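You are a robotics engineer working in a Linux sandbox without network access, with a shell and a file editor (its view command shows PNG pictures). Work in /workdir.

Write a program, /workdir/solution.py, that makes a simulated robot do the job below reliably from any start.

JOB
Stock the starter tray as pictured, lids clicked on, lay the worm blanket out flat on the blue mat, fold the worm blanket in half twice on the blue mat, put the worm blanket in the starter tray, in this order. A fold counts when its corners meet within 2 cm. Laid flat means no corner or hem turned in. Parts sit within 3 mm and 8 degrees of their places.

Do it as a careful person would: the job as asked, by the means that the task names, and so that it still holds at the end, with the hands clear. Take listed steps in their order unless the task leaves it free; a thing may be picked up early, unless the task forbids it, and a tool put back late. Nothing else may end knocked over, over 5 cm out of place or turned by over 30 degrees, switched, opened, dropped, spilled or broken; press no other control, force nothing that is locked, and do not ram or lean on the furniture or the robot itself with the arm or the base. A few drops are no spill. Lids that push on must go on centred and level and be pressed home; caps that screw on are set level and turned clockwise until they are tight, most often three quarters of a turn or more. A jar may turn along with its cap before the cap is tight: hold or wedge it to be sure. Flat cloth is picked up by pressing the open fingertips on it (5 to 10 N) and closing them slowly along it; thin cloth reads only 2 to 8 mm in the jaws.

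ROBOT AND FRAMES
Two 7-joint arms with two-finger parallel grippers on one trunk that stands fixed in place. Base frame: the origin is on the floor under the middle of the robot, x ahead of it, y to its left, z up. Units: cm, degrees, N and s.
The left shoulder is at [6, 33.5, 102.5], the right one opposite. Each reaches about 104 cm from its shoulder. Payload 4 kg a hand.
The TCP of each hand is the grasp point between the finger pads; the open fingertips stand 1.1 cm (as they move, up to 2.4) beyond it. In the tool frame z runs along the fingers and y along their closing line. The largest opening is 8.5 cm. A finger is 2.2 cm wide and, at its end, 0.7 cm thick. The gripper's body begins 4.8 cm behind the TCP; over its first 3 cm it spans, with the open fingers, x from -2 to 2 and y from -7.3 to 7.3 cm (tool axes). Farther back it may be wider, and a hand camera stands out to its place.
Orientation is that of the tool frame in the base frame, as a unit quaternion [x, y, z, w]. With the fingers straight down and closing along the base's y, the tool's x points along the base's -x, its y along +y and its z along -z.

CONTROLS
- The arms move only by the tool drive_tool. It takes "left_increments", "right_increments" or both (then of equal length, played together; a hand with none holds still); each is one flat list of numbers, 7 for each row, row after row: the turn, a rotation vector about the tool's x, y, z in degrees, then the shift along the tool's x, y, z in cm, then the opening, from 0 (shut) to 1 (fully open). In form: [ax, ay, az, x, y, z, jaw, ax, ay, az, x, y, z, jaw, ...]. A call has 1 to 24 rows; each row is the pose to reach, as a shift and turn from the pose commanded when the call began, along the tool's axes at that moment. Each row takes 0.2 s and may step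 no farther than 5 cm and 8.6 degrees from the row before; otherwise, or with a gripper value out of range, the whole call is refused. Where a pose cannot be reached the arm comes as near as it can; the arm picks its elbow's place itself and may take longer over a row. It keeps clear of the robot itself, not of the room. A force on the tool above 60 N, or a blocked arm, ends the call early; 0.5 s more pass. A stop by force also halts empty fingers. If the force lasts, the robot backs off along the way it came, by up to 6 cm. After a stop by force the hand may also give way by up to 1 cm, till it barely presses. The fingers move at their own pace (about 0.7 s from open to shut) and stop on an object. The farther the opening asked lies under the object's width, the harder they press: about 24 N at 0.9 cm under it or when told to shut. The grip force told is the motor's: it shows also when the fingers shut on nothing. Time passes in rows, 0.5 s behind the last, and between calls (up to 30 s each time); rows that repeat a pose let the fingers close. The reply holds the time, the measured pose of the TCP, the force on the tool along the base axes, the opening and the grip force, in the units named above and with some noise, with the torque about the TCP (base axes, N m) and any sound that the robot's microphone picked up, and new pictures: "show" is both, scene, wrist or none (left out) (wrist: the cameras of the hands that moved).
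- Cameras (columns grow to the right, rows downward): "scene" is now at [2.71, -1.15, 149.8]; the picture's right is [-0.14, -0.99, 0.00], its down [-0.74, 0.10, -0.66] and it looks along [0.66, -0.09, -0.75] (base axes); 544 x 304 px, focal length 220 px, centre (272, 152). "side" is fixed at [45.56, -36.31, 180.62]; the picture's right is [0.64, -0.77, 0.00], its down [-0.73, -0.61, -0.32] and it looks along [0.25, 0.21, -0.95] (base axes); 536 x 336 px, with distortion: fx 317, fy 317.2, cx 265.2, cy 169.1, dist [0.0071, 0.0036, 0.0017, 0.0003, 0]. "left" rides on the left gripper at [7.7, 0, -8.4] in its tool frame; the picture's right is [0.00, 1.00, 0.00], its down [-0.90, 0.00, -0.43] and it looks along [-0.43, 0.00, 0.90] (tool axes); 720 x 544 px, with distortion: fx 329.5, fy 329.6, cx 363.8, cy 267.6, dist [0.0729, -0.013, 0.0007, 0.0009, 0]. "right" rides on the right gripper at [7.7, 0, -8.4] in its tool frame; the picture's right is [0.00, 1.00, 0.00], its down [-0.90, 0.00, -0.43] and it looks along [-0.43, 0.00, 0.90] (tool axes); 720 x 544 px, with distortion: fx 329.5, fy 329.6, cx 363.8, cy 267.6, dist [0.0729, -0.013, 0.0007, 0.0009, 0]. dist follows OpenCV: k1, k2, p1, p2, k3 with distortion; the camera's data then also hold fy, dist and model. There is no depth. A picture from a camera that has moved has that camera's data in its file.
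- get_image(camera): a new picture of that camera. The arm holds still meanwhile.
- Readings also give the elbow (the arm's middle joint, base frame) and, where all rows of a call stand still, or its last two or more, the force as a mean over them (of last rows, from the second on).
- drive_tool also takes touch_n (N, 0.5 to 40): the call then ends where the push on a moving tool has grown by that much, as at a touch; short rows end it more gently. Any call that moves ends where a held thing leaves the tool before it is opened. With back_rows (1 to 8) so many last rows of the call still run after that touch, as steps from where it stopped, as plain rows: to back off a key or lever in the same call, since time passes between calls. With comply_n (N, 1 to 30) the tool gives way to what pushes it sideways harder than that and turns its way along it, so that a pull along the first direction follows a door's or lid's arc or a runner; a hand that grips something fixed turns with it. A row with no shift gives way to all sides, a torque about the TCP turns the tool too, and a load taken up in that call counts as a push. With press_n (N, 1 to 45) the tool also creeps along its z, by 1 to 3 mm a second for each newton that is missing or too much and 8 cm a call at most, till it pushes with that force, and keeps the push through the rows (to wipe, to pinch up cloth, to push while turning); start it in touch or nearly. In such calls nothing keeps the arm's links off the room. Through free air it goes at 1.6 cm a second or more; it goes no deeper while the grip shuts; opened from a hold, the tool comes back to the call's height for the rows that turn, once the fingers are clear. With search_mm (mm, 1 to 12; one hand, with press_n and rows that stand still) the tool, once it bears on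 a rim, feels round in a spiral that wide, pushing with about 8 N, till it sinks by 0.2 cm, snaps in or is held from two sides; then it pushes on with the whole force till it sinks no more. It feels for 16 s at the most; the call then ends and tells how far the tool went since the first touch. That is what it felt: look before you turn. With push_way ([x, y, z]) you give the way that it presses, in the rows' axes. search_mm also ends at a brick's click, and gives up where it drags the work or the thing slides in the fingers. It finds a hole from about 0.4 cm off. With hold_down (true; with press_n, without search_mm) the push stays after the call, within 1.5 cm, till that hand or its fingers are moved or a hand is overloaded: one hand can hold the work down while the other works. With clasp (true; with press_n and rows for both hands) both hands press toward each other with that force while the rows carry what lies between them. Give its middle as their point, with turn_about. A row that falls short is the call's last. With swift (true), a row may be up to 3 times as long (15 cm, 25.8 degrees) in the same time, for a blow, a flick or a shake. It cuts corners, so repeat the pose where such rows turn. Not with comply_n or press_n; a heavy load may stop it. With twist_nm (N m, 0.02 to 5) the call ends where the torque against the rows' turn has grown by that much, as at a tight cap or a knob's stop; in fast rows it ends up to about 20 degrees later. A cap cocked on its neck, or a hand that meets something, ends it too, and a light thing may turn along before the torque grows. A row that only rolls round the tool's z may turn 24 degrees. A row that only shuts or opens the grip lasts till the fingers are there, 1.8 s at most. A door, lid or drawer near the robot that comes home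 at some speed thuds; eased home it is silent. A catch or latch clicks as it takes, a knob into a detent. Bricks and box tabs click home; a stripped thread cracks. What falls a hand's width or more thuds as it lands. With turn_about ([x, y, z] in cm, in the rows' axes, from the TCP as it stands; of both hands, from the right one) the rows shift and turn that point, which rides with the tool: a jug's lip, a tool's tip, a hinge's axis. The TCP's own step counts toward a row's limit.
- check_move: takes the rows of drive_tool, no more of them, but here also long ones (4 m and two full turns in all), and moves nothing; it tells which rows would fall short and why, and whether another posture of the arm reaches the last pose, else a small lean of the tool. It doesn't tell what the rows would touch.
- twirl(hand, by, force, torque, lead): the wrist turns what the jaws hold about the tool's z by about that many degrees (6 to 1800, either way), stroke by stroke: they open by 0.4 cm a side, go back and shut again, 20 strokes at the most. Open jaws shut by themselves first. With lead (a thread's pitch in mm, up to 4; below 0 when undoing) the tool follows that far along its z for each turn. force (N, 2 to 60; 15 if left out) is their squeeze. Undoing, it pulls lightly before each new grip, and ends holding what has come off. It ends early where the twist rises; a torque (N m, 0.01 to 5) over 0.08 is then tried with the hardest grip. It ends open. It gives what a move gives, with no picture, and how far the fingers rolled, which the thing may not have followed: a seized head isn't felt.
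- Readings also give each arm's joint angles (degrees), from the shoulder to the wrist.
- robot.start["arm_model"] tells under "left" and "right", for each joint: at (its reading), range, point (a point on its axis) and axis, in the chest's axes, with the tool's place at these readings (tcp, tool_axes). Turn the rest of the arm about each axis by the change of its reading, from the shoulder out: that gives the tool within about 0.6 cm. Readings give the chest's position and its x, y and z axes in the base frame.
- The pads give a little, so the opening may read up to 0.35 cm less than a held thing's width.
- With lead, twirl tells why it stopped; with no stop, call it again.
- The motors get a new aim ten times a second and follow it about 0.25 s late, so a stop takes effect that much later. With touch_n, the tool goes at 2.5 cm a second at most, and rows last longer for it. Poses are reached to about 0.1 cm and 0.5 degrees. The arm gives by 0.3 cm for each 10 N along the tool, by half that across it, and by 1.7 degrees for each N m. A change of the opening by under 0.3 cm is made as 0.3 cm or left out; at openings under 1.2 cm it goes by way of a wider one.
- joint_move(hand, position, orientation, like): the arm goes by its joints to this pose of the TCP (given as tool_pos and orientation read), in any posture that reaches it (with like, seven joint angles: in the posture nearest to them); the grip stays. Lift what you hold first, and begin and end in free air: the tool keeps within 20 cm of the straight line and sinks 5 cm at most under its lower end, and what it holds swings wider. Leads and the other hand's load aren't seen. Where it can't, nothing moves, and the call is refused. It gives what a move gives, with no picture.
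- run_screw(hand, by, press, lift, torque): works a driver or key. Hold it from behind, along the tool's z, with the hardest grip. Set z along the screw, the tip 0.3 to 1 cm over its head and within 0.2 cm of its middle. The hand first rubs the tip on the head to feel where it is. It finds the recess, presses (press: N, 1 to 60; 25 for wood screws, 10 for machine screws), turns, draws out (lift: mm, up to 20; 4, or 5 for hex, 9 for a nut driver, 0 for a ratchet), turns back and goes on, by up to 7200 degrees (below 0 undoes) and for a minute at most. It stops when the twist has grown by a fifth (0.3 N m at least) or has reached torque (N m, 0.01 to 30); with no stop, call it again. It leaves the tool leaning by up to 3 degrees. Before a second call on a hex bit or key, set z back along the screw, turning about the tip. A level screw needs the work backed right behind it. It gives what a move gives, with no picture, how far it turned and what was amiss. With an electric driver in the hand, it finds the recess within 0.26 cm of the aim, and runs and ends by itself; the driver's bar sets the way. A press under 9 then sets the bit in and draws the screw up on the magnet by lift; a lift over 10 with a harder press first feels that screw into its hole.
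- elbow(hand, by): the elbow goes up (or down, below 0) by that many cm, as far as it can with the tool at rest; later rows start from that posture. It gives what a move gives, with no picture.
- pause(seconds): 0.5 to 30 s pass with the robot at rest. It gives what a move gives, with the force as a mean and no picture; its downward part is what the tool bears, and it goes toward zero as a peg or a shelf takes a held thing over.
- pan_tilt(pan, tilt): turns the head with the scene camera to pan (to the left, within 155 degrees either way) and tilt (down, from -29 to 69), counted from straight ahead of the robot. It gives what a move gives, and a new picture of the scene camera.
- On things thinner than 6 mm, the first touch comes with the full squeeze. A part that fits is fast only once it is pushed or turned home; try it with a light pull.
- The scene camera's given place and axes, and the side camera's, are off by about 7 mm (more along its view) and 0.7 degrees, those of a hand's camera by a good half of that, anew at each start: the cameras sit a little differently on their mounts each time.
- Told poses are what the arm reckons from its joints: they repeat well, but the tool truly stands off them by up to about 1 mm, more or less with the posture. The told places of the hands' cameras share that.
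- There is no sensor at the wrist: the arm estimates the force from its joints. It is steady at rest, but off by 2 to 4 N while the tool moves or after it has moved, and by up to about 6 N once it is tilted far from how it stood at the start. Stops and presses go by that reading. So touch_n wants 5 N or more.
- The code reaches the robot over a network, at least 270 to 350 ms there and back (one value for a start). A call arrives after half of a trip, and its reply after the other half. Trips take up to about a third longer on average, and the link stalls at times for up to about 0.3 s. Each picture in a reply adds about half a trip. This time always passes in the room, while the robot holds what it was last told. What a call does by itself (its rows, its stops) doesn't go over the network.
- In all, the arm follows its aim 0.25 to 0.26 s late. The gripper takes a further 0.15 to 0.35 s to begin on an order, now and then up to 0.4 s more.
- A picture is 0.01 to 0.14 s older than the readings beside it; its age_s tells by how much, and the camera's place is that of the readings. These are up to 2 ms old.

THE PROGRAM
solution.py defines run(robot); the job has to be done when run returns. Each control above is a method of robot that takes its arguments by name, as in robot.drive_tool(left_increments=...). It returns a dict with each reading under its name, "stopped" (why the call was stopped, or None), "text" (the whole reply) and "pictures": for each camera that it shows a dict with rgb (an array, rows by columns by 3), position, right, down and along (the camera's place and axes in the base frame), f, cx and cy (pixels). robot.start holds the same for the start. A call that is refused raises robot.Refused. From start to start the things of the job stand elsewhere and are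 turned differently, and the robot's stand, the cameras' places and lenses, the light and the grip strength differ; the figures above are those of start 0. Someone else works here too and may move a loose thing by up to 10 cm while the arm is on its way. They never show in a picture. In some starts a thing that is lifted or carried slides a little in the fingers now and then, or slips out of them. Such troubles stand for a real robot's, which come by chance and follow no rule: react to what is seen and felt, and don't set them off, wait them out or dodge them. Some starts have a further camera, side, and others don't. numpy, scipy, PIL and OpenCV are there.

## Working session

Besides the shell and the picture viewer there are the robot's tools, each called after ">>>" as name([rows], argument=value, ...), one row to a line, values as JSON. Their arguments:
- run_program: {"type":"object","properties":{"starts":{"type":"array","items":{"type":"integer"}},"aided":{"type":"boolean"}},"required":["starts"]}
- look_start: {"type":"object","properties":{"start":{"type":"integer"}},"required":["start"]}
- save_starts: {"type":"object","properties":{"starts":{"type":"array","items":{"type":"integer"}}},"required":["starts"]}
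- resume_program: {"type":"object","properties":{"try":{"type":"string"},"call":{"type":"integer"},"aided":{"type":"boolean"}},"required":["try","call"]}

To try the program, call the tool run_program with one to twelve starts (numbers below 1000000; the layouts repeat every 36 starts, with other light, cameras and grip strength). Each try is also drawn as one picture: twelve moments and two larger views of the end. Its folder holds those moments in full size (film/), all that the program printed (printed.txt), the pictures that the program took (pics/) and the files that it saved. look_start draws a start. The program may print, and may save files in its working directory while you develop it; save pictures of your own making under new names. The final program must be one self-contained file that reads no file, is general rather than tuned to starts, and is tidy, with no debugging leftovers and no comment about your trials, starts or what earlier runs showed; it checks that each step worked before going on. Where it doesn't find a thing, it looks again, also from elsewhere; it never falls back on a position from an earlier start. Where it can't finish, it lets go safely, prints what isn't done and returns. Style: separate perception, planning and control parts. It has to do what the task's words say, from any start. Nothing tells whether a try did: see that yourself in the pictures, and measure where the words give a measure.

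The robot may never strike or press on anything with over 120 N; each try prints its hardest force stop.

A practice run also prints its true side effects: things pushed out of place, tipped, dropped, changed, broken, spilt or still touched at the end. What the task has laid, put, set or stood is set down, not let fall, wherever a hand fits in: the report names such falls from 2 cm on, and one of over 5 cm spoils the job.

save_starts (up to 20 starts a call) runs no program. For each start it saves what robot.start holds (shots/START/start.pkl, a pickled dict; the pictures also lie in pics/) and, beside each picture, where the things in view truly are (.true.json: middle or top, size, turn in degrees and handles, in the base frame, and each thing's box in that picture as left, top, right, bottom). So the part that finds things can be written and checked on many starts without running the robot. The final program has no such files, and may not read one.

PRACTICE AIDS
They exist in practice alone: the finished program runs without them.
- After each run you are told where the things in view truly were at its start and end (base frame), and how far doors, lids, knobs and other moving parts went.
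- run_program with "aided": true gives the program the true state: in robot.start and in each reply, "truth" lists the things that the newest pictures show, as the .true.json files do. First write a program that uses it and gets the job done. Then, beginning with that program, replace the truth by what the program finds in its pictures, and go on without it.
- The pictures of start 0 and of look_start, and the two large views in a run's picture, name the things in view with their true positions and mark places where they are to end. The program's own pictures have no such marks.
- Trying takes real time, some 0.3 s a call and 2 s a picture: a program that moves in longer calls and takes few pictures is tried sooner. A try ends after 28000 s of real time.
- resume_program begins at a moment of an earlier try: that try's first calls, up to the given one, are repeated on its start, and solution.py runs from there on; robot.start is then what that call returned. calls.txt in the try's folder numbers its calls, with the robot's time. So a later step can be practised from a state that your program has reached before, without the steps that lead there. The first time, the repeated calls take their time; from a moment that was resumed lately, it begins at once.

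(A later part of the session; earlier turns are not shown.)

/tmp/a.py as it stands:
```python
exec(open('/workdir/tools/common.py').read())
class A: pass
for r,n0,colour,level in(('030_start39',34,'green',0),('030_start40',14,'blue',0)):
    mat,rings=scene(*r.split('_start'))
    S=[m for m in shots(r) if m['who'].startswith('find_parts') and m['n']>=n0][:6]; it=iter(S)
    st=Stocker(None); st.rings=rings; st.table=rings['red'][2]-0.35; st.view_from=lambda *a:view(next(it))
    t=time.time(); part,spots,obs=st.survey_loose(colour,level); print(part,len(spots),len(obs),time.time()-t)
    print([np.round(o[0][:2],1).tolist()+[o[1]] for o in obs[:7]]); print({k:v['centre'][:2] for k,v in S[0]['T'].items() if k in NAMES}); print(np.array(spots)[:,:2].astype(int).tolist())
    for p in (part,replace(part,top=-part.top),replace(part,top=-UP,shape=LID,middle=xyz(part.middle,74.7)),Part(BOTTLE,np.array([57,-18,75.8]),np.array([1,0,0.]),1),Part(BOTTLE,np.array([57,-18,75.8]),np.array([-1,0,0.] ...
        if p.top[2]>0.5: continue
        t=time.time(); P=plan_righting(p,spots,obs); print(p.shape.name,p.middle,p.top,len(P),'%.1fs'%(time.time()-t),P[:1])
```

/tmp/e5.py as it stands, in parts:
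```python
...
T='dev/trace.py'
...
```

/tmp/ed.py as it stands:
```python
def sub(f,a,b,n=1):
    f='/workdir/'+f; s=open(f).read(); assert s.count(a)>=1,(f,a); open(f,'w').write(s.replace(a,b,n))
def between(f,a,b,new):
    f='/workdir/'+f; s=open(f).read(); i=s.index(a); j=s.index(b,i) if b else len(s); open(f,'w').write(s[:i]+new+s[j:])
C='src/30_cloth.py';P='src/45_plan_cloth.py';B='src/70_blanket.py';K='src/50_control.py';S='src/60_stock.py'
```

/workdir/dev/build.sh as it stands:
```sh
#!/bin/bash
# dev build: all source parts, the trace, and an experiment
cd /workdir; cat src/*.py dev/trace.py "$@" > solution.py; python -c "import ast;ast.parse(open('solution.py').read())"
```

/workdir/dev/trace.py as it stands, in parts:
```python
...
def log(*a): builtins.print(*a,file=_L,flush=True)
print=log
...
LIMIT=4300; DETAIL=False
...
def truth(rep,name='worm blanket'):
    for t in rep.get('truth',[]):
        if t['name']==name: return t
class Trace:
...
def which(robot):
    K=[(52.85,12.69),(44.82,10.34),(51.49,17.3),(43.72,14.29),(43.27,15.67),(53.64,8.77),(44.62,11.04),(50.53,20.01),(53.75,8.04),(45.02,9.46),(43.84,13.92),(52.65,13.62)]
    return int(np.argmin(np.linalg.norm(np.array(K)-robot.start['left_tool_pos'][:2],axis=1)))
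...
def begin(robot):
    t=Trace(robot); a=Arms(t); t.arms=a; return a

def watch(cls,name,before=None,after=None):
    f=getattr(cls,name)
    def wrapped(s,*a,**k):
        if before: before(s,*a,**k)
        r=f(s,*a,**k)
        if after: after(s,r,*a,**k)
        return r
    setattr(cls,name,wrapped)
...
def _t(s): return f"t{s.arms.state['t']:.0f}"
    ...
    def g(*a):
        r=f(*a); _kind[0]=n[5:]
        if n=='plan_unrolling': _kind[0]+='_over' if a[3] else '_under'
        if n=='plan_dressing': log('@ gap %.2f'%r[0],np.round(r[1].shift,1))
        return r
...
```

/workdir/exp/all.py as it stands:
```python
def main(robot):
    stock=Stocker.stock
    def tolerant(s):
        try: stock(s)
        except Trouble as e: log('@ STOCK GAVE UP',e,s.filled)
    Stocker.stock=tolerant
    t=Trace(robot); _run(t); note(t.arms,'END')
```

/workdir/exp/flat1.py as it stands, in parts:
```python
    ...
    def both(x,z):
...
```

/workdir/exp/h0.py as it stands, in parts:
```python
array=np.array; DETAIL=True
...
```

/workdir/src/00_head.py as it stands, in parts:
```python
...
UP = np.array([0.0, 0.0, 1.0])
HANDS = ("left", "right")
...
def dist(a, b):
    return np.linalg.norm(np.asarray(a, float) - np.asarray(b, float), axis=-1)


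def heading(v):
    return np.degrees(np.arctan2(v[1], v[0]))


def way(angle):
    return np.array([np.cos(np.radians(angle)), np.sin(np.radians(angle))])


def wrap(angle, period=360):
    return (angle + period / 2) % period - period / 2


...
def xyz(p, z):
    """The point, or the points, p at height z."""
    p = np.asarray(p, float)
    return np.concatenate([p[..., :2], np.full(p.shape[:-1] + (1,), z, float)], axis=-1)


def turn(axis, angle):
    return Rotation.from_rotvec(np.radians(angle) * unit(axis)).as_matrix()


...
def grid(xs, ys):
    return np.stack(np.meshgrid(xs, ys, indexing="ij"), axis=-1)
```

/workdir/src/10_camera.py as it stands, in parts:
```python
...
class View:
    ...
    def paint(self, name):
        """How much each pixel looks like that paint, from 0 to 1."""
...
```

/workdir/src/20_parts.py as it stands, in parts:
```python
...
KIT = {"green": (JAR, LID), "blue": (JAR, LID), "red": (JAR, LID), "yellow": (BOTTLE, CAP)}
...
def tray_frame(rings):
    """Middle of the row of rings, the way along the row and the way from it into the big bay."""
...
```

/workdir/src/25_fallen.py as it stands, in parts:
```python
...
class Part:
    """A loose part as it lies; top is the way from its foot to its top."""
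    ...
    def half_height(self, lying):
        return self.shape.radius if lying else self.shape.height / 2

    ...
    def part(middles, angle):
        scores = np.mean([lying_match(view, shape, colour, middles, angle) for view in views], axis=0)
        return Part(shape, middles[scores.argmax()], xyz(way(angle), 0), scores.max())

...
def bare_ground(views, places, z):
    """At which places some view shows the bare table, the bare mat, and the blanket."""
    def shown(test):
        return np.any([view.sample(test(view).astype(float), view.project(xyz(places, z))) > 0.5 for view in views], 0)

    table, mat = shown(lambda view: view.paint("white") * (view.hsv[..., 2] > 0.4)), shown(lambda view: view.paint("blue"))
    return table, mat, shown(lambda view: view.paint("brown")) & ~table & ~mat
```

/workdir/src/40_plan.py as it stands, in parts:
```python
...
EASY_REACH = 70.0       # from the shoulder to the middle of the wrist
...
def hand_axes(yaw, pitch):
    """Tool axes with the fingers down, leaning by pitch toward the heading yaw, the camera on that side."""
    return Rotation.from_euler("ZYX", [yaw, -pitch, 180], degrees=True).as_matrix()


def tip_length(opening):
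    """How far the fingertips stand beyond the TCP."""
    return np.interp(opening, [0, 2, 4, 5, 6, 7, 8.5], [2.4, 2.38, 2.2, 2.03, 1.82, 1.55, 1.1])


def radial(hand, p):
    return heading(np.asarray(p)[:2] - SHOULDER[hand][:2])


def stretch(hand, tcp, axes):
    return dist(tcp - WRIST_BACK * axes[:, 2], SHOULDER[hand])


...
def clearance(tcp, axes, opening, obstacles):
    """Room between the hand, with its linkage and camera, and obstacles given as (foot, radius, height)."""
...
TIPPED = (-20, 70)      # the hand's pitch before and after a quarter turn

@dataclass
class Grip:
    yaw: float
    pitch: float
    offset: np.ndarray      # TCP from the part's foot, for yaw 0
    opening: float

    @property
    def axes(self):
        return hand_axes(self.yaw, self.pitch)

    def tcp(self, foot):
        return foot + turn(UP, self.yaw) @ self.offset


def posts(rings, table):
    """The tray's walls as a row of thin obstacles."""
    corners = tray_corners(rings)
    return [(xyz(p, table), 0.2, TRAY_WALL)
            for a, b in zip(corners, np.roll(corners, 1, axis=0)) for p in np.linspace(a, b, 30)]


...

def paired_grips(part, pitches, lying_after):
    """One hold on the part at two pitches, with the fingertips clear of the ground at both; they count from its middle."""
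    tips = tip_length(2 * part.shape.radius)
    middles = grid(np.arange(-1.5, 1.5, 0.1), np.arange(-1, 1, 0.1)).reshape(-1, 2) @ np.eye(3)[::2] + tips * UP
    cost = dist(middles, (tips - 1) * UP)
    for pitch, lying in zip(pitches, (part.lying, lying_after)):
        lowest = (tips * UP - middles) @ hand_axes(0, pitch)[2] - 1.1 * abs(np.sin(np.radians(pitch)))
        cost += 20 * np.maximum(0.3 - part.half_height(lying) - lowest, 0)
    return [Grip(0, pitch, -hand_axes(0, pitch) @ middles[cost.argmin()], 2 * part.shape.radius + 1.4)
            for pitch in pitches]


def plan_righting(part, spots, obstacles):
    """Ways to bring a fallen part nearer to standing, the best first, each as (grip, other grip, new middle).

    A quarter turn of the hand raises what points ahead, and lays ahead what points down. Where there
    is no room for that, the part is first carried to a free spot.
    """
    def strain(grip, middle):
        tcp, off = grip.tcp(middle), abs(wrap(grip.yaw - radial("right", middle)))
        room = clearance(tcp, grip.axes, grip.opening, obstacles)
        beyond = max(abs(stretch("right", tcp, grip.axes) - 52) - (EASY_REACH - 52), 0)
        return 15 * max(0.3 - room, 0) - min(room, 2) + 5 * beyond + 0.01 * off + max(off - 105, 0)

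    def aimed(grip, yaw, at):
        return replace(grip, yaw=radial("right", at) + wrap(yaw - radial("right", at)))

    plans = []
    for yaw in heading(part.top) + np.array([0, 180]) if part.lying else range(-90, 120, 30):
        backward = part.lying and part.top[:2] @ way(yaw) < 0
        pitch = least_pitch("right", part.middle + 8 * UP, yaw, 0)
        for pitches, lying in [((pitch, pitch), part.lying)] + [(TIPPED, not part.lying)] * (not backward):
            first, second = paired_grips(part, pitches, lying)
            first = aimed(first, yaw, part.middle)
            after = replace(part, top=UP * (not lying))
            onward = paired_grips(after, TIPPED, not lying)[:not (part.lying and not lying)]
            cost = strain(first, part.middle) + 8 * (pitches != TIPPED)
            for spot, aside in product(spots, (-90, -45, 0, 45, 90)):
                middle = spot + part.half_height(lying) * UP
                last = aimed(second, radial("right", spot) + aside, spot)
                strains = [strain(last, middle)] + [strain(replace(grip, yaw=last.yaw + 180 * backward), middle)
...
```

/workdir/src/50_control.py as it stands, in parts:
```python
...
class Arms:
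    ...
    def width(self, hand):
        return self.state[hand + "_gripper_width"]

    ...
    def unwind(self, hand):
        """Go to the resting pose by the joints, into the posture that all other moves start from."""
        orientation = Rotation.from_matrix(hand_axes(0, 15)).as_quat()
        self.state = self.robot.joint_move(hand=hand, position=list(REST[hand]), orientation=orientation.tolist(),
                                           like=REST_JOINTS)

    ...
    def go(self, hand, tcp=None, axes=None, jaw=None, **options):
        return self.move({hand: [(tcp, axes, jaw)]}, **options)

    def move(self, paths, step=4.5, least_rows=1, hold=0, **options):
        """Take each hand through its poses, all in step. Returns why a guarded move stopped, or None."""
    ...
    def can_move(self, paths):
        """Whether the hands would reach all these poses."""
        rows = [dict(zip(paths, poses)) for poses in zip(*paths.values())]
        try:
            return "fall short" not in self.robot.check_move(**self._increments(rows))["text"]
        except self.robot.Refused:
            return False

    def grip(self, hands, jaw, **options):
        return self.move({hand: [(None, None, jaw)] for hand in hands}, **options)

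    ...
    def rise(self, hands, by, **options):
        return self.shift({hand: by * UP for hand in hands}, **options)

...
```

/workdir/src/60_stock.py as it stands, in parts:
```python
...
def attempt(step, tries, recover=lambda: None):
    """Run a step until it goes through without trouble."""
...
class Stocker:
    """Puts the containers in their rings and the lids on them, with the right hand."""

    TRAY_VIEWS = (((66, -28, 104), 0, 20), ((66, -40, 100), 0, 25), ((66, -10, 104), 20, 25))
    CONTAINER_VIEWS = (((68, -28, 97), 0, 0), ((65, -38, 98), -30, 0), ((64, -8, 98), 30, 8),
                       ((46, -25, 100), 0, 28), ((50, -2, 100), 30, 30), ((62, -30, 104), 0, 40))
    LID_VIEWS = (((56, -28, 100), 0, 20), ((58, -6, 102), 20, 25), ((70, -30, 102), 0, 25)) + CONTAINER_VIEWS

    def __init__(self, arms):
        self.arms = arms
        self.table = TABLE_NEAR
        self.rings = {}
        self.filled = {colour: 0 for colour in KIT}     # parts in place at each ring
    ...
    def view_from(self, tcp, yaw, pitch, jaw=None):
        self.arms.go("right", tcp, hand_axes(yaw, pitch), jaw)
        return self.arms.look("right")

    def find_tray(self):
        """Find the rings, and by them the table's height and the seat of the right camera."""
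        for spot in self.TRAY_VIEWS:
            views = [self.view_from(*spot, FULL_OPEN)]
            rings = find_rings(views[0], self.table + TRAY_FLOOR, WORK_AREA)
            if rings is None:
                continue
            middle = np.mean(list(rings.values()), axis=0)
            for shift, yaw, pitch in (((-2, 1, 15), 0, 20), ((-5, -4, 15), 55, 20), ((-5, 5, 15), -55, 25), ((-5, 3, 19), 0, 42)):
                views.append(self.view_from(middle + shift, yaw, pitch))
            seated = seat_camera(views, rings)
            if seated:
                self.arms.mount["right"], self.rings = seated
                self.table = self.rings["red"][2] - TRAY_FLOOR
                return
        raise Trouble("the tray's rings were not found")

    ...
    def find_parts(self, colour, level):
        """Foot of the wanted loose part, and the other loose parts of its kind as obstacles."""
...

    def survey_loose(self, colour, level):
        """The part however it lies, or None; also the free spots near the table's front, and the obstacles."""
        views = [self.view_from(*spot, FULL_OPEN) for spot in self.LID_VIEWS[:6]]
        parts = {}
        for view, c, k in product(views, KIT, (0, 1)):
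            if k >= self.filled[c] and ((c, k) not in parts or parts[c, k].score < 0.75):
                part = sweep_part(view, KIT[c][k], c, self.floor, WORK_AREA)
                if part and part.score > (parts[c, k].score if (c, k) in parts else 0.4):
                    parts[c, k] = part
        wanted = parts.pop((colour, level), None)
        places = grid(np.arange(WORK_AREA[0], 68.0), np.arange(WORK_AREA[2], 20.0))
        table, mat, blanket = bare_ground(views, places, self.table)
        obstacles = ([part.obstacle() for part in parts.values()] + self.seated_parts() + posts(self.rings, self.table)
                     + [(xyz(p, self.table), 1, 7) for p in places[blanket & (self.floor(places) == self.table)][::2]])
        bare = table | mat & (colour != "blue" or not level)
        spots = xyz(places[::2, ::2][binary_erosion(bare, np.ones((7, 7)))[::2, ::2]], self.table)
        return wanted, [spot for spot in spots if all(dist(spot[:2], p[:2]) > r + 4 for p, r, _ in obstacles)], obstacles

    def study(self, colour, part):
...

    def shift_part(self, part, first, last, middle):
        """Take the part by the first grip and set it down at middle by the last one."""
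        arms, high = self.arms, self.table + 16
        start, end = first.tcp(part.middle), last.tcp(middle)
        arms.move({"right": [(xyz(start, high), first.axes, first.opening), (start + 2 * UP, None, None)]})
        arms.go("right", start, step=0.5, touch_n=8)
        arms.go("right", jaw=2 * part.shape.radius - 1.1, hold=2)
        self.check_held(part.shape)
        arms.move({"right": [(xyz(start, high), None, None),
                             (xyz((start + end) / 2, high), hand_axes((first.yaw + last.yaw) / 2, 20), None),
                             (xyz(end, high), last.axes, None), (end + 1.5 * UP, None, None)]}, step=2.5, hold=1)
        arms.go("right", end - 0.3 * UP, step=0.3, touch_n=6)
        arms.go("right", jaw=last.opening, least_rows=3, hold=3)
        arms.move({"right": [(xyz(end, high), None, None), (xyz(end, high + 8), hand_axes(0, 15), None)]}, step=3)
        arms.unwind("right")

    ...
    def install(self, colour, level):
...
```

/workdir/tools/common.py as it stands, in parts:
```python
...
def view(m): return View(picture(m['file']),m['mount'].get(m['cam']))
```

```bash
cd /workdir && cat > /tmp/e1.py <<'EOF'
exec(open('/tmp/ed.py').read())
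A='src/40_plan.py'
between(A,'@dataclass\nclass Grip:','def posts(','''@dataclass
class Grip:
    yaw: float
    pitch: float
    offset: np.ndarray      # TCP from the part's foot, for yaw 0
    opening: float
    roll: float = 0.0       # about the heading

    @property
    def frame(self):
        return Rotation.from_euler("ZX", [self.yaw, self.roll], degrees=True).as_matrix()

    @property
    def axes(self):
        return self.frame @ hand_axes(0, self.pitch)

    def tcp(self, foot):
        return foot + self.frame @ self.offset


''')
between(A,'\ndef paired_grips(',None,'''def paired_grips(part, pitches, lying_after):
    """One hold on the part at two pitches, counted from its middle, with the fingertips off the ground at both."""
    tips = tip_length(2 * part.shape.radius)
    middles = grid(np.arange(-1.5, 1.5, 0.1), np.arange(-1, 1, 0.1)).reshape(-1, 2) @ np.eye(3)[::2] + tips * UP
    cost = dist(middles, (tips - 1) * UP)
    for pitch, lying in zip(pitches, (part.lying, lying_after)):
        lowest = (tips * UP - middles) @ hand_axes(0, pitch)[2] - 1.1 * abs(np.sin(np.radians(pitch)))
        cost += 20 * np.maximum(0.3 - part.half_height(lying) - lowest, 0)
    return [Grip(0, pitch, -hand_axes(0, pitch) @ middles[cost.argmin()], 2 * part.shape.radius + 1.4)
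            for pitch in pitches]


def plan_righting(part, spots, obstacles):
    """Ways to bring a fallen part nearer to standing, the best first, each as (grip, other grip, new middle).

    A quarter turn of the hand raises what points ahead, and lays ahead what points down. Where there
    is no room for that, the part is first carried to a free spot.
    """
    def strain(grip, middle):
        tcp, off = grip.tcp(middle), abs(wrap(grip.yaw - radial("right", middle)))
        room = clearance(tcp, grip.axes, grip.opening, obstacles)
        beyond = max(abs(stretch("right", tcp, grip.axes) - 52) - (EASY_REACH - 52), 0)
        return (15 * max(0.3 - room, 0) - min(room, 2) + 5 * beyond + 0.01 * off + max(off - 105, 0)
                + 0.1 * abs(grip.roll))

    def aimed(grip, yaw, at, roll=0):
        return replace(grip, yaw=radial("right", at) + wrap(yaw - radial("right", at)), roll=roll)

    plans, rolls = [], range(-24, 25, 6) if part.lying else [0]
    for yaw in heading(part.top) + np.array([0, 180]) if part.lying else range(-90, 120, 30):
        backward = part.lying and part.top[:2] @ way(yaw) < 0
        carrying = [((pitch, pitch), part.lying) for pitch in (0, 15, 30)]
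        for pitches, lying in carrying + [(TIPPED, not part.lying)] * (not backward):
            first, second = paired_grips(part, pitches, lying)
            first = min((aimed(first, yaw, part.middle, roll) for roll in rolls),
                        key=lambda grip: strain(grip, part.middle))
            stands = part.lying and not lying
            onward = [] if stands else paired_grips(replace(part, top=UP * (not lying)), TIPPED, not lying)[:1]
            cost = strain(first, part.middle) + 8 * (pitches != TIPPED)
            for spot, aside in product(spots if cost < 20 else [], (-90, -45, 0, 45, 90)):
                middle = spot + part.half_height(lying) * UP
                last = aimed(second, radial("right", spot) + aside, spot)
                grips = [last] + [replace(grip, yaw=last.yaw + 180 * backward) for grip in onward]
                plans.append((cost + max(strain(grip, middle) for grip in grips), first, last, middle))
    return [plan[1:] for plan in sorted(plans, key=lambda plan: plan[0]) if plan[0] < 20]

''')
sub(S,'''        return wanted, [spot for spot in spots if all(dist(spot[:2], p[:2]) > r + 4 for p, r, _ in obstacles)], obstacles
''','''        spots = [spot for spot in spots if all(dist(spot[:2], p[:2]) > r + 4 for p, r, _ in obstacles)]
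        middle, along, inward = tray_frame(self.rings)
        return wanted, sorted(spots, key=lambda spot: dist(spot[:2], middle + 16 * inward - 21 * along))[:12], obstacles
''')
sub(S,'''        arms.go("right", start, step=0.5, touch_n=8)
        arms.go("right", jaw=2 * part.shape.radius - 1.1, hold=2)
''','''        if arms.go("right", start, step=0.5, touch_n=8):
            arms.rise(["right"], 0.3)
        arms.go("right", jaw=2 * part.shape.radius - 1.1, hold=2)
''')
sub(S,'''            for shift, yaw, pitch in (((-2, 1, 15), 0, 20), ((-5, -4, 15), 55, 20), ((-5, 5, 15), -55, 25), ((-5, 3, 19), 0, 42)):
                views.append(self.view_from(middle + shift, yaw, pitch))
''','''            views += [self.view_from(middle + shift, yaw, pitch) for shift, yaw, pitch in self.RING_VIEWS]
''')
sub(S,'''    CONTAINER_VIEWS = (''','''    RING_VIEWS = (((-2, 1, 15), 0, 20), ((-5, -4, 15), 55, 20), ((-5, 5, 15), -55, 25), ((-5, 3, 19), 0, 42))
    CONTAINER_VIEWS = (''')
sub('src/25_fallen.py','''    table, mat = shown(lambda view: view.paint("white") * (view.hsv[..., 2] > 0.4)), shown(lambda view: view.paint("blue"))
''','''    table = shown(lambda view: view.paint("white") * (view.hsv[..., 2] > 0.4))
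    mat = shown(lambda view: view.paint("blue"))
''')
EOF
python /tmp/e1.py; dev/build.sh exp/all.py; sed -i "s/,P\[:1\])/,[(round(a.yaw),a.pitch,a.roll,round(b.yaw),b.pitch,m.round(1).tolist()) for a,b,m in P[:1]])/" /tmp/a.py; python /tmp/a.py; cat src/20_parts.py
```

```text
Part(shape=Shape(name='jar', radius=1.8, height=5.5, faces=((1.8, 0.3, 1.8, 1.4, 'white'), (1.8, 1.85, 1.8, 3.5, None), (1.8, 3.9, 1.8, 4.5, 'white'), (1.55, 4.7, 1.55, 5.4, 'white'), (1.4, 5.5, 0.3, 5.5, 'white')), rims=((1.42, 5.47), (1.78, 4.52)), bands=((1.8, 1.68), (1.8, 3.68))), middle=array([ 79.94, -24.63,  76.08]), top=array([-0.17,  0.98,  0.  ]), score=np.float64(0.680634961419946)) 12 166 37.127121448516846
[[55.8, -30.8, 1.95], [55.2, -37.8, 1.95], [61.1, -38.8, 1.8], [55.2, -18.1, 1.95], [59.8, -46.2, 1.8], [52.2, -12.2, 1.25], [62.5, -29.9, 1.8]]
{'green feed jar': [79.9, -24.6], 'blue grit jar': [62.4, -29.8], 'red lime jar': [61.0, -38.6], 'worm tea bottle': [59.6, -46.3], 'green jar lid': [55.5, -30.8], 'blue jar lid': [54.8, -37.8], 'red jar lid': [55.0, -17.9], 'yellow bottle cap': [52.2, -12.2]}
[[57, -24], [59, -24], [61, -24], [61, -22], [63, -24], [63, -22], [61, -20], [63, -20], [63, -18], [61, -16], [63, -16], [61, -14]]
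jar [ 79.94 -24.63  76.08] [-0.17  0.98  0.  ] 285 1.0s [(100, -20, -12, 56, 70, [57.0, -24.0, 76.7])]
jar [ 79.94 -24.63  76.08] [ 0.17 -0.98 -0.  ] 286 1.0s [(-80, -20, 12, 56, 70, [57.0, -24.0, 76.7])]
lid [ 79.94 -24.63  74.7 ] [-0. -0. -1.] 557 1.6s [(0, 15, 0, 18, 15, [61.0, -16.0, 74.6])]
bottle [ 57.  -18.   75.8] [1. 0. 0.] 220 0.6s [(0, -20, 0, -70, 70, [61.0, -14.0, 78.2])]
bottle [ 57.  -18.   75.8] [-1.  0.  0.] 72 0.5s [(0, 0, 0, 101, 0, [57.0, -24.0, 75.7])]
lid [ 57.  -18.   74.7] [-0. -0. -1.] 539 2.0s [(0, -20, 0, -70, 70, [61.0, -14.0, 75.9])]
cap [ 57.   -18.    75.25] [0. 1. 0.] 10 0.2s [(90, -20, 18, -70, 70, [61.0, -14.0, 74.7])]
Part(shape=Shape(name='jar', radius=1.8, height=5.5, faces=((1.8, 0.3, 1.8, 1.4, 'white'), (1.8, 1.85, 1.8, 3.5, None), (1.8, 3.9, 1.8, 4.5, 'white'), (1.55, 4.7, 1.55, 5.4, 'white'), (1.4, 5.5, 0.3, 5.5, 'white')), rims=((1.42, 5.47), (1.78, 4.52)), bands=((1.8, 1.68), (1.8, 3.68))), middle=array([ 62.8 , -27.25,  77.1 ]), top=array([0., 0., 1.]), score=np.float64(0.701444271597399)) 12 145 33.968175411224365
[[57.6, -19.2, 1.8], [55.4, -26.5, 1.95], [54.4, -37.1, 1.95], [63.8, -33.0, 1.8], [62.0, -1.1, 1.95], [60.6, -38.6, 1.8], [56.5, -43.6, 1.25]]
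{'green feed jar': [57.4, -19.1], 'blue grit jar': [62.6, -27.2], 'red lime jar': [63.6, -33.0], 'worm tea bottle': [60.3, -38.9], 'green jar lid': [55.0, -26.6], 'blue jar lid': [53.9, -37.4], 'red jar lid': [61.7, -1.0], 'yellow bottle cap': [56.3, -43.7]}
[[61, -24], [63, -24], [63, -22], [63, -16], [61, -14], [63, -14], [57, -12], [59, -12], [61, -12], [63, -12], [57, -10], [59, -10]]
jar [ 62.8  -27.25  77.1 ] [-0. -0. -1.] 1442 3.8s [(30, -20, 0, -20, 70, [57.0, -10.0, 75.8])]
lid [ 62.8  -27.25  74.7 ] [-0. -0. -1.] 910 3.9s [(60, -20, 0, -24, 70, [61.0, -12.0, 76.0])]
bottle [ 57.  -18.   75.8] [1. 0. 0.] 105 0.6s [(0, -20, 0, -22, 70, [57.0, -12.0, 78.2])]
bottle [ 57.  -18.   75.8] [-1.  0.  0.] 24 0.7s [(0, 0, 0, 114, 0, [59.0, -10.0, 75.8])]
lid [ 57.  -18.   74.7] [-0. -0. -1.] 890 3.6s [(-60, -20, 0, -24, 70, [61.0, -12.0, 76.0])]
cap [ 57.   -18.    75.25] [0. 1. 0.] 22 0.2s [(90, -20, 0, -22, 70, [57.0, -12.0, 74.8])]
# ======================================================================== perception: round parts

ANGLES = np.linspace(0, 2 * np.pi, 48, endpoint=False)
CIRCLE = np.stack([np.cos(ANGLES), np.sin(ANGLES), 0 * ANGLES], axis=-1)
TANGENT = np.cross(UP, CIRCLE)


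@dataclass(frozen=True)
class Shape:
    """A round thing. Radii and heights count from the middle of its foot."""
    name: str
    radius: float
    height: float
    faces: tuple    # (r0, z0, r1, z1, paint) going up the outside; paint None is the thing's own colour
    rims: tuple     # (r, z) of edges that show from above, unless a higher one hides them
    bands: tuple    # (r, z) of edges that show on the side facing the camera


RING = Shape("ring", 2.26, 1.35, ((2.2, 1.35, 1.94, 1.35, None),), ((2.26, 1.35), (1.88, 1.35)), ())
JAR = Shape("jar", 1.8, 5.5,
            ((1.8, 0.3, 1.8, 1.4, "white"), (1.8, 1.85, 1.8, 3.5, None), (1.8, 3.9, 1.8, 4.5, "white"),
             (1.55, 4.7, 1.55, 5.4, "white"), (1.4, 5.5, 0.3, 5.5, "white")),
            ((1.42, 5.47), (1.78, 4.52)), ((1.8, 1.68), (1.8, 3.68)))
BOTTLE = Shape("bottle", 1.8, 8.5,
               ((1.8, 1.9, 1.8, 3.6, None), (1.8, 4.1, 1.8, 5.9, "brown"), (1.7, 6.2, 1.0, 7.2, "brown")),
               ((0.75, 8.5), (1.8, 6.0)), ((1.81, 1.75), (1.81, 3.85)))
LID = Shape("lid", 1.95, 1.4, ((1.95, 0.3, 1.95, 1.3, None), (1.8, 1.35, 0.3, 1.35, None)),
            ((1.92, 1.33),), ((1.95, 0.05),))
CAP = Shape("cap", 1.25, 1.6, ((1.25, 0.3, 1.25, 1.5, None), (1.1, 1.55, 0.2, 1.55, None)),
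            ((1.22, 1.52),), ((1.25, 0.05),))

# Each ring takes the container of its own colour, and that takes its matching lid.
KIT = {"green": (JAR, LID), "blue": (JAR, LID), "red": (JAR, LID), "yellow": (BOTTLE, CAP)}
LID_DEPTH = 0.9         # by which a lid that is home overlaps its container
TRAY_FLOOR = 0.35       # above the table
TRAY_WALL = 3.0
RING_PITCH = 5.1


def outline(view, shape, feet, axes=np.eye(3), every=1):
    """Edge points of a shape standing at each of feet, their picture normals, and which of them show."""
    feet = np.asarray(feet, float)[..., None, :]
    spokes, tangents = CIRCLE[::every] @ axes.T, TANGENT[::every] @ axes.T
    points, normals, shown = [], [], []
    for r, z in shape.rims + shape.bands:
        p = feet + r * spokes + z * axes[:, 2]
        step = view.project(p + 0.05 * tangents) - view.project(p)
        sight = unit(view.place - p)
        clear = ((sight * spokes).sum(axis=-1) > 0.12) | ((r, z) in shape.rims)
        for wide, high in shape.rims:
            if high > z:
                passing = p + sight * ((high - z) / (sight @ axes[:, 2]))[..., None]
                clear &= dist(passing, feet + high * axes[:, 2]) > wide + 0.08
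        points.append(p)
        normals.append(unit(step[..., ::-1] * [1, -1]))
        shown.append(clear)
    return np.concatenate(points, -2), np.concatenate(normals, -2), np.concatenate(shown, -1)


def edge_score(view, shape, feet, axes=np.eye(3), every=1):
    """How well the picture's edges follow the shape's, from 0 to 1."""
    points, normals, shown = outline(view, shape, feet, axes, every)
    contrast = view.contrast(view.project(points), normals)
    return (contrast / (contrast + 0.06) * shown).sum(axis=-1) / shown.sum(axis=-1)


def paint_score(view, shape, colour, feet, axes=np.eye(3)):
    """How well the picture's colours agree with the shape's, from 0 to 1."""
    feet = np.asarray(feet, float)[..., None, :]
    spokes = CIRCLE[::3] @ axes.T
    sums = {}
    for r0, z0, r1, z1, paint in shape.faces:
        normal = unit((z1 - z0) * spokes + (r0 - r1) * axes[:, 2])
        for t in (0.15, 0.85):
            p = feet + (r0 + t * (r1 - r0)) * spokes + (z0 + t * (z1 - z0)) * axes[:, 2]
            weight = np.maximum((unit(view.place - p) * normal).sum(axis=-1), 0)
            like = view.sample(view.paint(paint or colour), view.project(p))
            hit, total = sums.get(paint, (0, 0))
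            sums[paint] = hit + (like * weight).sum(axis=-1), total + weight.sum(axis=-1)
    return np.prod([hit / (total + 0.3) for hit, total in sums.values()], axis=0)


def match(view, shape, colour, feet, axes=np.eye(3)):
    return paint_score(view, shape, colour, feet, axes) * edge_score(view, shape, feet, axes, every=2)


def box(centre, reach, step):
    """Grid points round centre; reach gives the half extent along each axis."""
    spans = [np.arange(-r, r + 1e-6, step) for r in reach]
    return np.asarray(centre, float) + np.array(list(product(*spans)))


def best_of(score, places):
    values = score(places)
    return places[values.argmax()], values.max()


def sweep(view, shape, colour, z, region):
    """Best match anywhere in region (x0, x1, y0, y1) for a shape with its foot at z: (foot, score)."""
    feet = xyz(grid(np.arange(*region[:2], 0.25), np.arange(*region[2:], 0.25)).reshape(-1, 2), z)
    r0, z0, r1, z1, _ = next(face for face in shape.faces if face[4] is None)
    toward = unit(xyz(view.place - feet, 0))
    probe = view.project(feet + (r0 + r1) / 2 * toward + (z0 + z1) / 2 * UP)
    feet = feet[view.sample(view.paint(colour), probe) > 0.4]
    if not len(feet):
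        return None, 0.0
    values = np.concatenate([match(view, shape, colour, part) for part in np.array_split(feet, len(feet) // 3000 + 1)])
    return best_of(lambda p: match(view, shape, colour, p), box(feet[values.argmax()], (0.3, 0.3, 0), 0.1))


def edge_marks(view, shape, foot, axes=np.eye(3), span=2.2):
    """Picture edges near the shape's: (points from the foot in its axes, pixels found, normals, share found)."""
    points, normals, shown = outline(view, shape, foot, axes)
    pixels, strength = view.edges(view.project(points[shown]), normals[shown], span)
    good = strength > 0.025
    return (points[shown][good] - foot) @ axes, pixels[good], normals[shown][good], good.mean()


def misfit(view, marks, foot, axes=np.eye(3)):
    points, pixels, normals, _ = marks
    return ((view.project(foot + points @ axes.T) - pixels) * normals).sum(axis=-1)


def pin_down(view, shape, guess, reach=1.0):
    """Exact foot of an upright shape near guess, at the same height, and the share of its edges seen."""
    foot, _ = best_of(lambda p: edge_score(view, shape, p, every=2), box(guess, (reach, reach, 0), 0.07))
    for span in (2.6, 2.0):
        marks = edge_marks(view, shape, foot, span=span)
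        if marks[3] < 0.3:
            return foot, 0.0
        fit = least_squares(lambda p: misfit(view, marks, xyz(p, foot[2])), foot[:2], loss="soft_l1", f_scale=0.4)
        foot = xyz(fit.x, foot[2])
    return foot, marks[3] * np.mean(np.abs(fit.fun) < 1.0)


def sag(view, shape, foot):
    """The foot of a held part, which may have slid down between the fingers."""
    feet = foot + np.arange(-1.3, 0.25, 0.05)[:, None] * UP
    return best_of(lambda p: edge_score(view, shape, p) - 0.02 * dist(p, foot), feet)[0]


def refit(old, seen):
    """All of old, moved as a whole onto the three or more of them that were seen again; None if they disagree."""
    for names in [tuple(seen)] * (len(seen) > 3) + list(combinations(seen, 3)):
        a, b = (np.array([places[name] for name in names]) for places in (old, seen))
        da, db = a - a.mean(axis=0), b - b.mean(axis=0)
        spin = turn(UP, np.degrees(np.arctan2(cross2(da, db).sum(), (da * db).sum())))
        if dist(da @ spin.T, db).max() < 0.4:
            return {name: b.mean(axis=0) + spin @ (place - a.mean(axis=0)) for name, place in old.items()}
    return None


def find_rings(view, z, region):
    """Feet of the four rings, by colour; None unless they stand in an even row."""
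    rings = {}
    for colour in KIT:
        rings[colour], score = sweep(view, RING, colour, z, region)
        if score < 0.2:
            return None
    gaps = sorted(dist(a, b) for a, b in combinations(rings.values(), 2))
    return rings if np.allclose(gaps, RING_PITCH * np.array([1, 1, 1, 2, 2, 3]), rtol=0.1) else None


def tray_frame(rings):
    """Middle of the row of rings, the way along the row and the way from it into the big bay."""
    feet = np.array(list(rings.values()))[:, :2]
    middle = feet.mean(axis=0)
    along = np.linalg.svd(feet - middle)[2][0]
    along = along * np.sign(along[0])
    return middle, along, square(along)


def tray_corners(rings):
    middle, along, inward = tray_frame(rings)
    return middle + np.array([(-10.75, -3.2), (10.75, -3.2), (10.75, 29.8), (-10.75, 29.8)]) @ [along, inward]


def seat_camera(views, rings):
    """From pictures of the empty rings taken from several sides: the camera's seat and the rings' feet."""
    start = np.array(list(rings.values()))
    seen = []
    for view, (i, colour) in product(views, enumerate(rings)):
        def score(p):
            return match(view, RING, colour, p)
        foot, _ = best_of(score, box(start[i], (1.8, 1.8, 0), 0.15))
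        ray = unit(foot + RING.height * UP - view.place)
        foot, quality = best_of(score, np.concatenate([box(foot + k * ray, (0.12, 0.12, 0), 0.06)
                                                       for k in np.arange(-2, 2.1, 0.25)]))
        if quality > 0.35:
            seen.append((view, i, edge_marks(view, RING, foot)))
    if len({id(view) for view, _, _ in seen}) < 3:
        return None

    def residuals(x):
        for view in views:
            view.remount(x[:6])
        feet = xyz(x[7:].reshape(-1, 2), x[6])
        return np.concatenate([misfit(view, marks, feet[i]) for view, i, marks in seen] + [2 * x[:6]])

    fit = least_squares(residuals, np.r_[np.zeros(6), start[0, 2], start[:, :2].ravel()], loss="soft_l1", f_scale=0.4)
    if np.median(np.abs(fit.fun)) > 0.45:
        return None
    return fit.x[:6], dict(zip(rings, xyz(fit.x[7:].reshape(-1, 2), fit.x[6])))
```

```bash
cd /workdir && cat > exp/s1.py <<'EOF'
import random
NAME={('green',0):'green feed jar',('blue',0):'blue grit jar',('red',0):'red lime jar',('yellow',0):'worm tea bottle',('green',1):'green jar lid',('blue',1):'blue jar lid',('red',1):'red jar lid',('yellow',1):'yellow bottle cap'}
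CASES=[('green',0,'bay'),('blue',0,'table'),('red',0,'bay'),('yellow',0,'bay'),('yellow',0,'table'),('green',0,'table'),('blue',0,'ring'),('green',1,'bay'),('blue',1,'table'),('red',1,'bay'),('yellow',1,'bay'),('green',1,'ring')]
def tr(a,key):
    t=truth(a.robot.truth,NAME[key]); return t and {k:t.get(k) for k in('centre','tilt','yaw')}
def inject(st,colour,level,where,rng):
    a=st.arms; shape=KIT[colour][level]
    foot,others=st.find_parts(colour,level); T=[np.array(t['centre']) for t in a.robot.truth['truth'] if t['name'] in NAME.values() and t['name']!=NAME[colour,level]]
    foot=xyz(tr(a,(colour,level))['centre'],st.table); obs=[(xyz(p,st.table),1.95,2*(p[2]-74)) for p in T]+posts(st.rings,st.table)
    part=Part(shape,foot+shape.height/2*UP,UP,1)
    P=(-20,85) if level else (10,70)
    first,last=paired_grips(part,P,True)
    first=max((replace(first,yaw=y) for y in range(-90,101,10)),key=lambda g:min(clearance(g.tcp(part.middle),g.axes,g.opening,obs),1)-max(stretch('right',g.tcp(part.middle)+8*UP,g.axes)-70,0)-0.002*abs(g.yaw))
    a.move({'right':[(xyz(first.tcp(part.middle),92),first.axes,first.opening),(first.tcp(part.middle)+2*UP,None,None)]}); a.go('right',first.tcp(part.middle),step=0.5,touch_n=8)
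    a.go('right',jaw=2*shape.radius-1.1,hold=2); a.go('right',xyz(a.tcp('right'),92),step=3); log('@ injecting',a.width('right'))
    for _ in range(400):
        p={'bay':(rng.uniform(71,82),rng.uniform(-35,-19),81),'table':(rng.uniform(56,64),rng.uniform(-40,-14),79.5 if level else 83),'ring':(rng.uniform(72,80),rng.uniform(-41,-38),84)}[where]; p=np.array(p)
        if where=='table' and min(dist(p[:2],q[:2]) for q in T)<5 and _<300: continue
        if level: R=turn(UP,rng.uniform(-60,60))@last.axes@first.axes.T@turn(UP,first.yaw)
        else: R=turn(xyz(way(rng.uniform(0,360)),0),rng.uniform(40,60))@turn(UP,rng.uniform(-40,40)-first.yaw)
        axes=R@first.axes; tcp=p+R@(first.tcp(part.middle)-part.middle)
        if axes[2,2]<-0.05 and 34<stretch('right',tcp,axes)<70 and stretch('right',tcp+8*UP,axes)<71 and clearance(tcp,axes,first.opening,obs+[(np.array([0,0,74]),999,0)])>0.3 and a.can_move({'right':[(tcp,axes,3)]}): break
    else: log('@ no pose'); return
    a.move({'right':[(xyz(tcp,93),axes,None),(tcp,None,None)]},step=3); a.go('right',jaw=first.opening,hold=5); a.go('right',xyz(tcp,93)); a.unwind('right')
def main(robot):
    k=which(robot); colour,level,where=CASES[k]; rng=random.Random(k+SEED); log('@ CASE',k,CASES[k])
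    a=begin(robot); st=Stocker(a)
    watch(Stocker,'survey_loose',after=lambda s,r,c,l:log('@ LOOSE',_t(s),r[0] and (r[0].middle,r[0].top,round(r[0].score,2)),len(r[1]),tr(a,(c,l))))
    watch(Stocker,'study',after=lambda s,r,c,p:log('@ STUDY',_t(s),r and (r.middle,r.top,round(r.score,2)),tr(a,(c,KIT[c].index(p.shape)))))
    watch(Stocker,'shift_part',before=lambda s,p,f,l,m:log('@ SHIFT',_t(s),'call',a.robot.n,round(f.yaw),f.pitch,f.roll,'->',round(l.yaw),l.pitch,m))
    for h in HANDS: a.unwind(h)
    st.find_tray()
    if level: st.install(colour,0)
    inject(st,colour,level,where,rng); st.tried.add((colour,level)); log('@ DROPPED',_t(st),'call',a.robot.n)
    attempt(lambda: st.install(colour,level),3,st.back_off); log('@ INSTALLED',_t(st),tr(a,(colour,level)))
SEED=0; LIMIT=1500
EOF
dev/build.sh exp/s1.py; python - <<'EOF'
import pickle,glob,re,numpy as np
K=[(52.85,12.69),(44.82,10.34),(51.49,17.3),(43.72,14.29),(43.27,15.67),(53.64,8.77),(44.62,11.04),(50.53,20.01),(53.75,8.04),(45.02,9.46),(43.84,13.92),(52.65,13.62)]
for s in (0,1,2,12,13,14):
    try: print(s,pickle.load(open(f'/workdir/shots/{s}/start.pkl','rb'))['left_tool_pos'])
    except Exception as e: print(s,e)
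for r in ('030_start36','030_start37','030_start38','031_start48','031_start49'):
    print(r,open(f'/workdir/runs/{r}/calls.txt').read()[:300].replace('\n',' / '))
EOF
ls shots | tr '\n' ' '; ls runs/030_start36 | head
```

```text
0 [52.85, 12.69, 100.75]
1 [44.82, 10.34, 108.36]
2 [51.49, 17.3, 103.52]
12 [45.16, 8.61, 108.34]
13 [45.43, 7.24, 103.91]
14 [53.41, 9.85, 101.09]
030_start36 1 8.2 s joint_move / 2 16.9 s joint_move / 3 19.2 s drive_tool / 4 19.5 s get_image / 5 23.0 s drive_tool / 6 23.3 s get_image / 7 25.9 s drive_tool / 8 26.2 s get_image / 9 31.1 s drive_tool / 10 31.4 s get_image / 11 34.9 s drive_tool / 12 35.2 s get_image / 13 39.3 s drive_tool / 14 39.6 s get_image / 15 43.2 s drive_tool / 1
030_start37 1 7.7 s joint_move / 2 14.8 s joint_move / 3 16.4 s drive_tool / 4 16.7 s get_image / 5 19.6 s drive_tool / 6 19.9 s get_image / 7 22.8 s drive_tool / 8 23.1 s get_image / 9 27.4 s drive_tool / 10 27.7 s get_image / 11 30.8 s drive_tool / 12 31.1 s get_image / 13 35.0 s drive_tool / 14 35.3 s get_image / 15 39.2 s drive_tool / 1
030_start38 1 8.2 s joint_move / 2 16.9 s joint_move / 3 18.7 s drive_tool / 4 19.0 s get_image / 5 22.6 s drive_tool / 6 22.9 s get_image / 7 25.8 s drive_tool / 8 26.2 s get_image / 9 30.4 s drive_tool / 10 30.7 s get_image / 11 34.3 s drive_tool / 12 34.7 s get_image / 13 39.4 s drive_tool / 14 39.8 s get_image / 15 43.6 s drive_tool / 1
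031_start48 1 8.2 s joint_move / 2 17.0 s joint_move / 3 18.6 s drive_tool / 4 18.9 s get_image / 5 22.1 s drive_tool / 6 22.4 s get_image / 7 25.0 s drive_tool / 8 25.2 s get_image / 9 29.3 s drive_tool / 10 29.6 s get_image / 11 32.7 s drive_tool / 12 33.0 s get_image / 13 38.4 s drive_tool / 14 38.7 s get_image / 15 40.3 s drive_tool / 1
031_start49 1 8.1 s joint_move / 2 17.1 s joint_move / 3 19.4 s drive_tool / 4 19.7 s get_image / 5 22.7 s drive_tool / 6 23.0 s get_image / 7 26.6 s drive_tool / 8 27.0 s get_image / 9 32.1 s drive_tool / 10 32.6 s get_image / 11 35.3 s drive_tool / 12 35.6 s get_image / 13 41.3 s drive_tool / 14 41.6 s get_image / 15 44.0 s drive_tool / 1
0 1 10 11 12 13 14 15 16 17 18 19 2 20 21 22 23 3 4 5 6 7 8 9 calls.txt
film
film.png
log.txt
meta004.pkl
meta006.pkl
meta008.pkl
meta010.pkl
meta012.pkl
meta014.pkl
```

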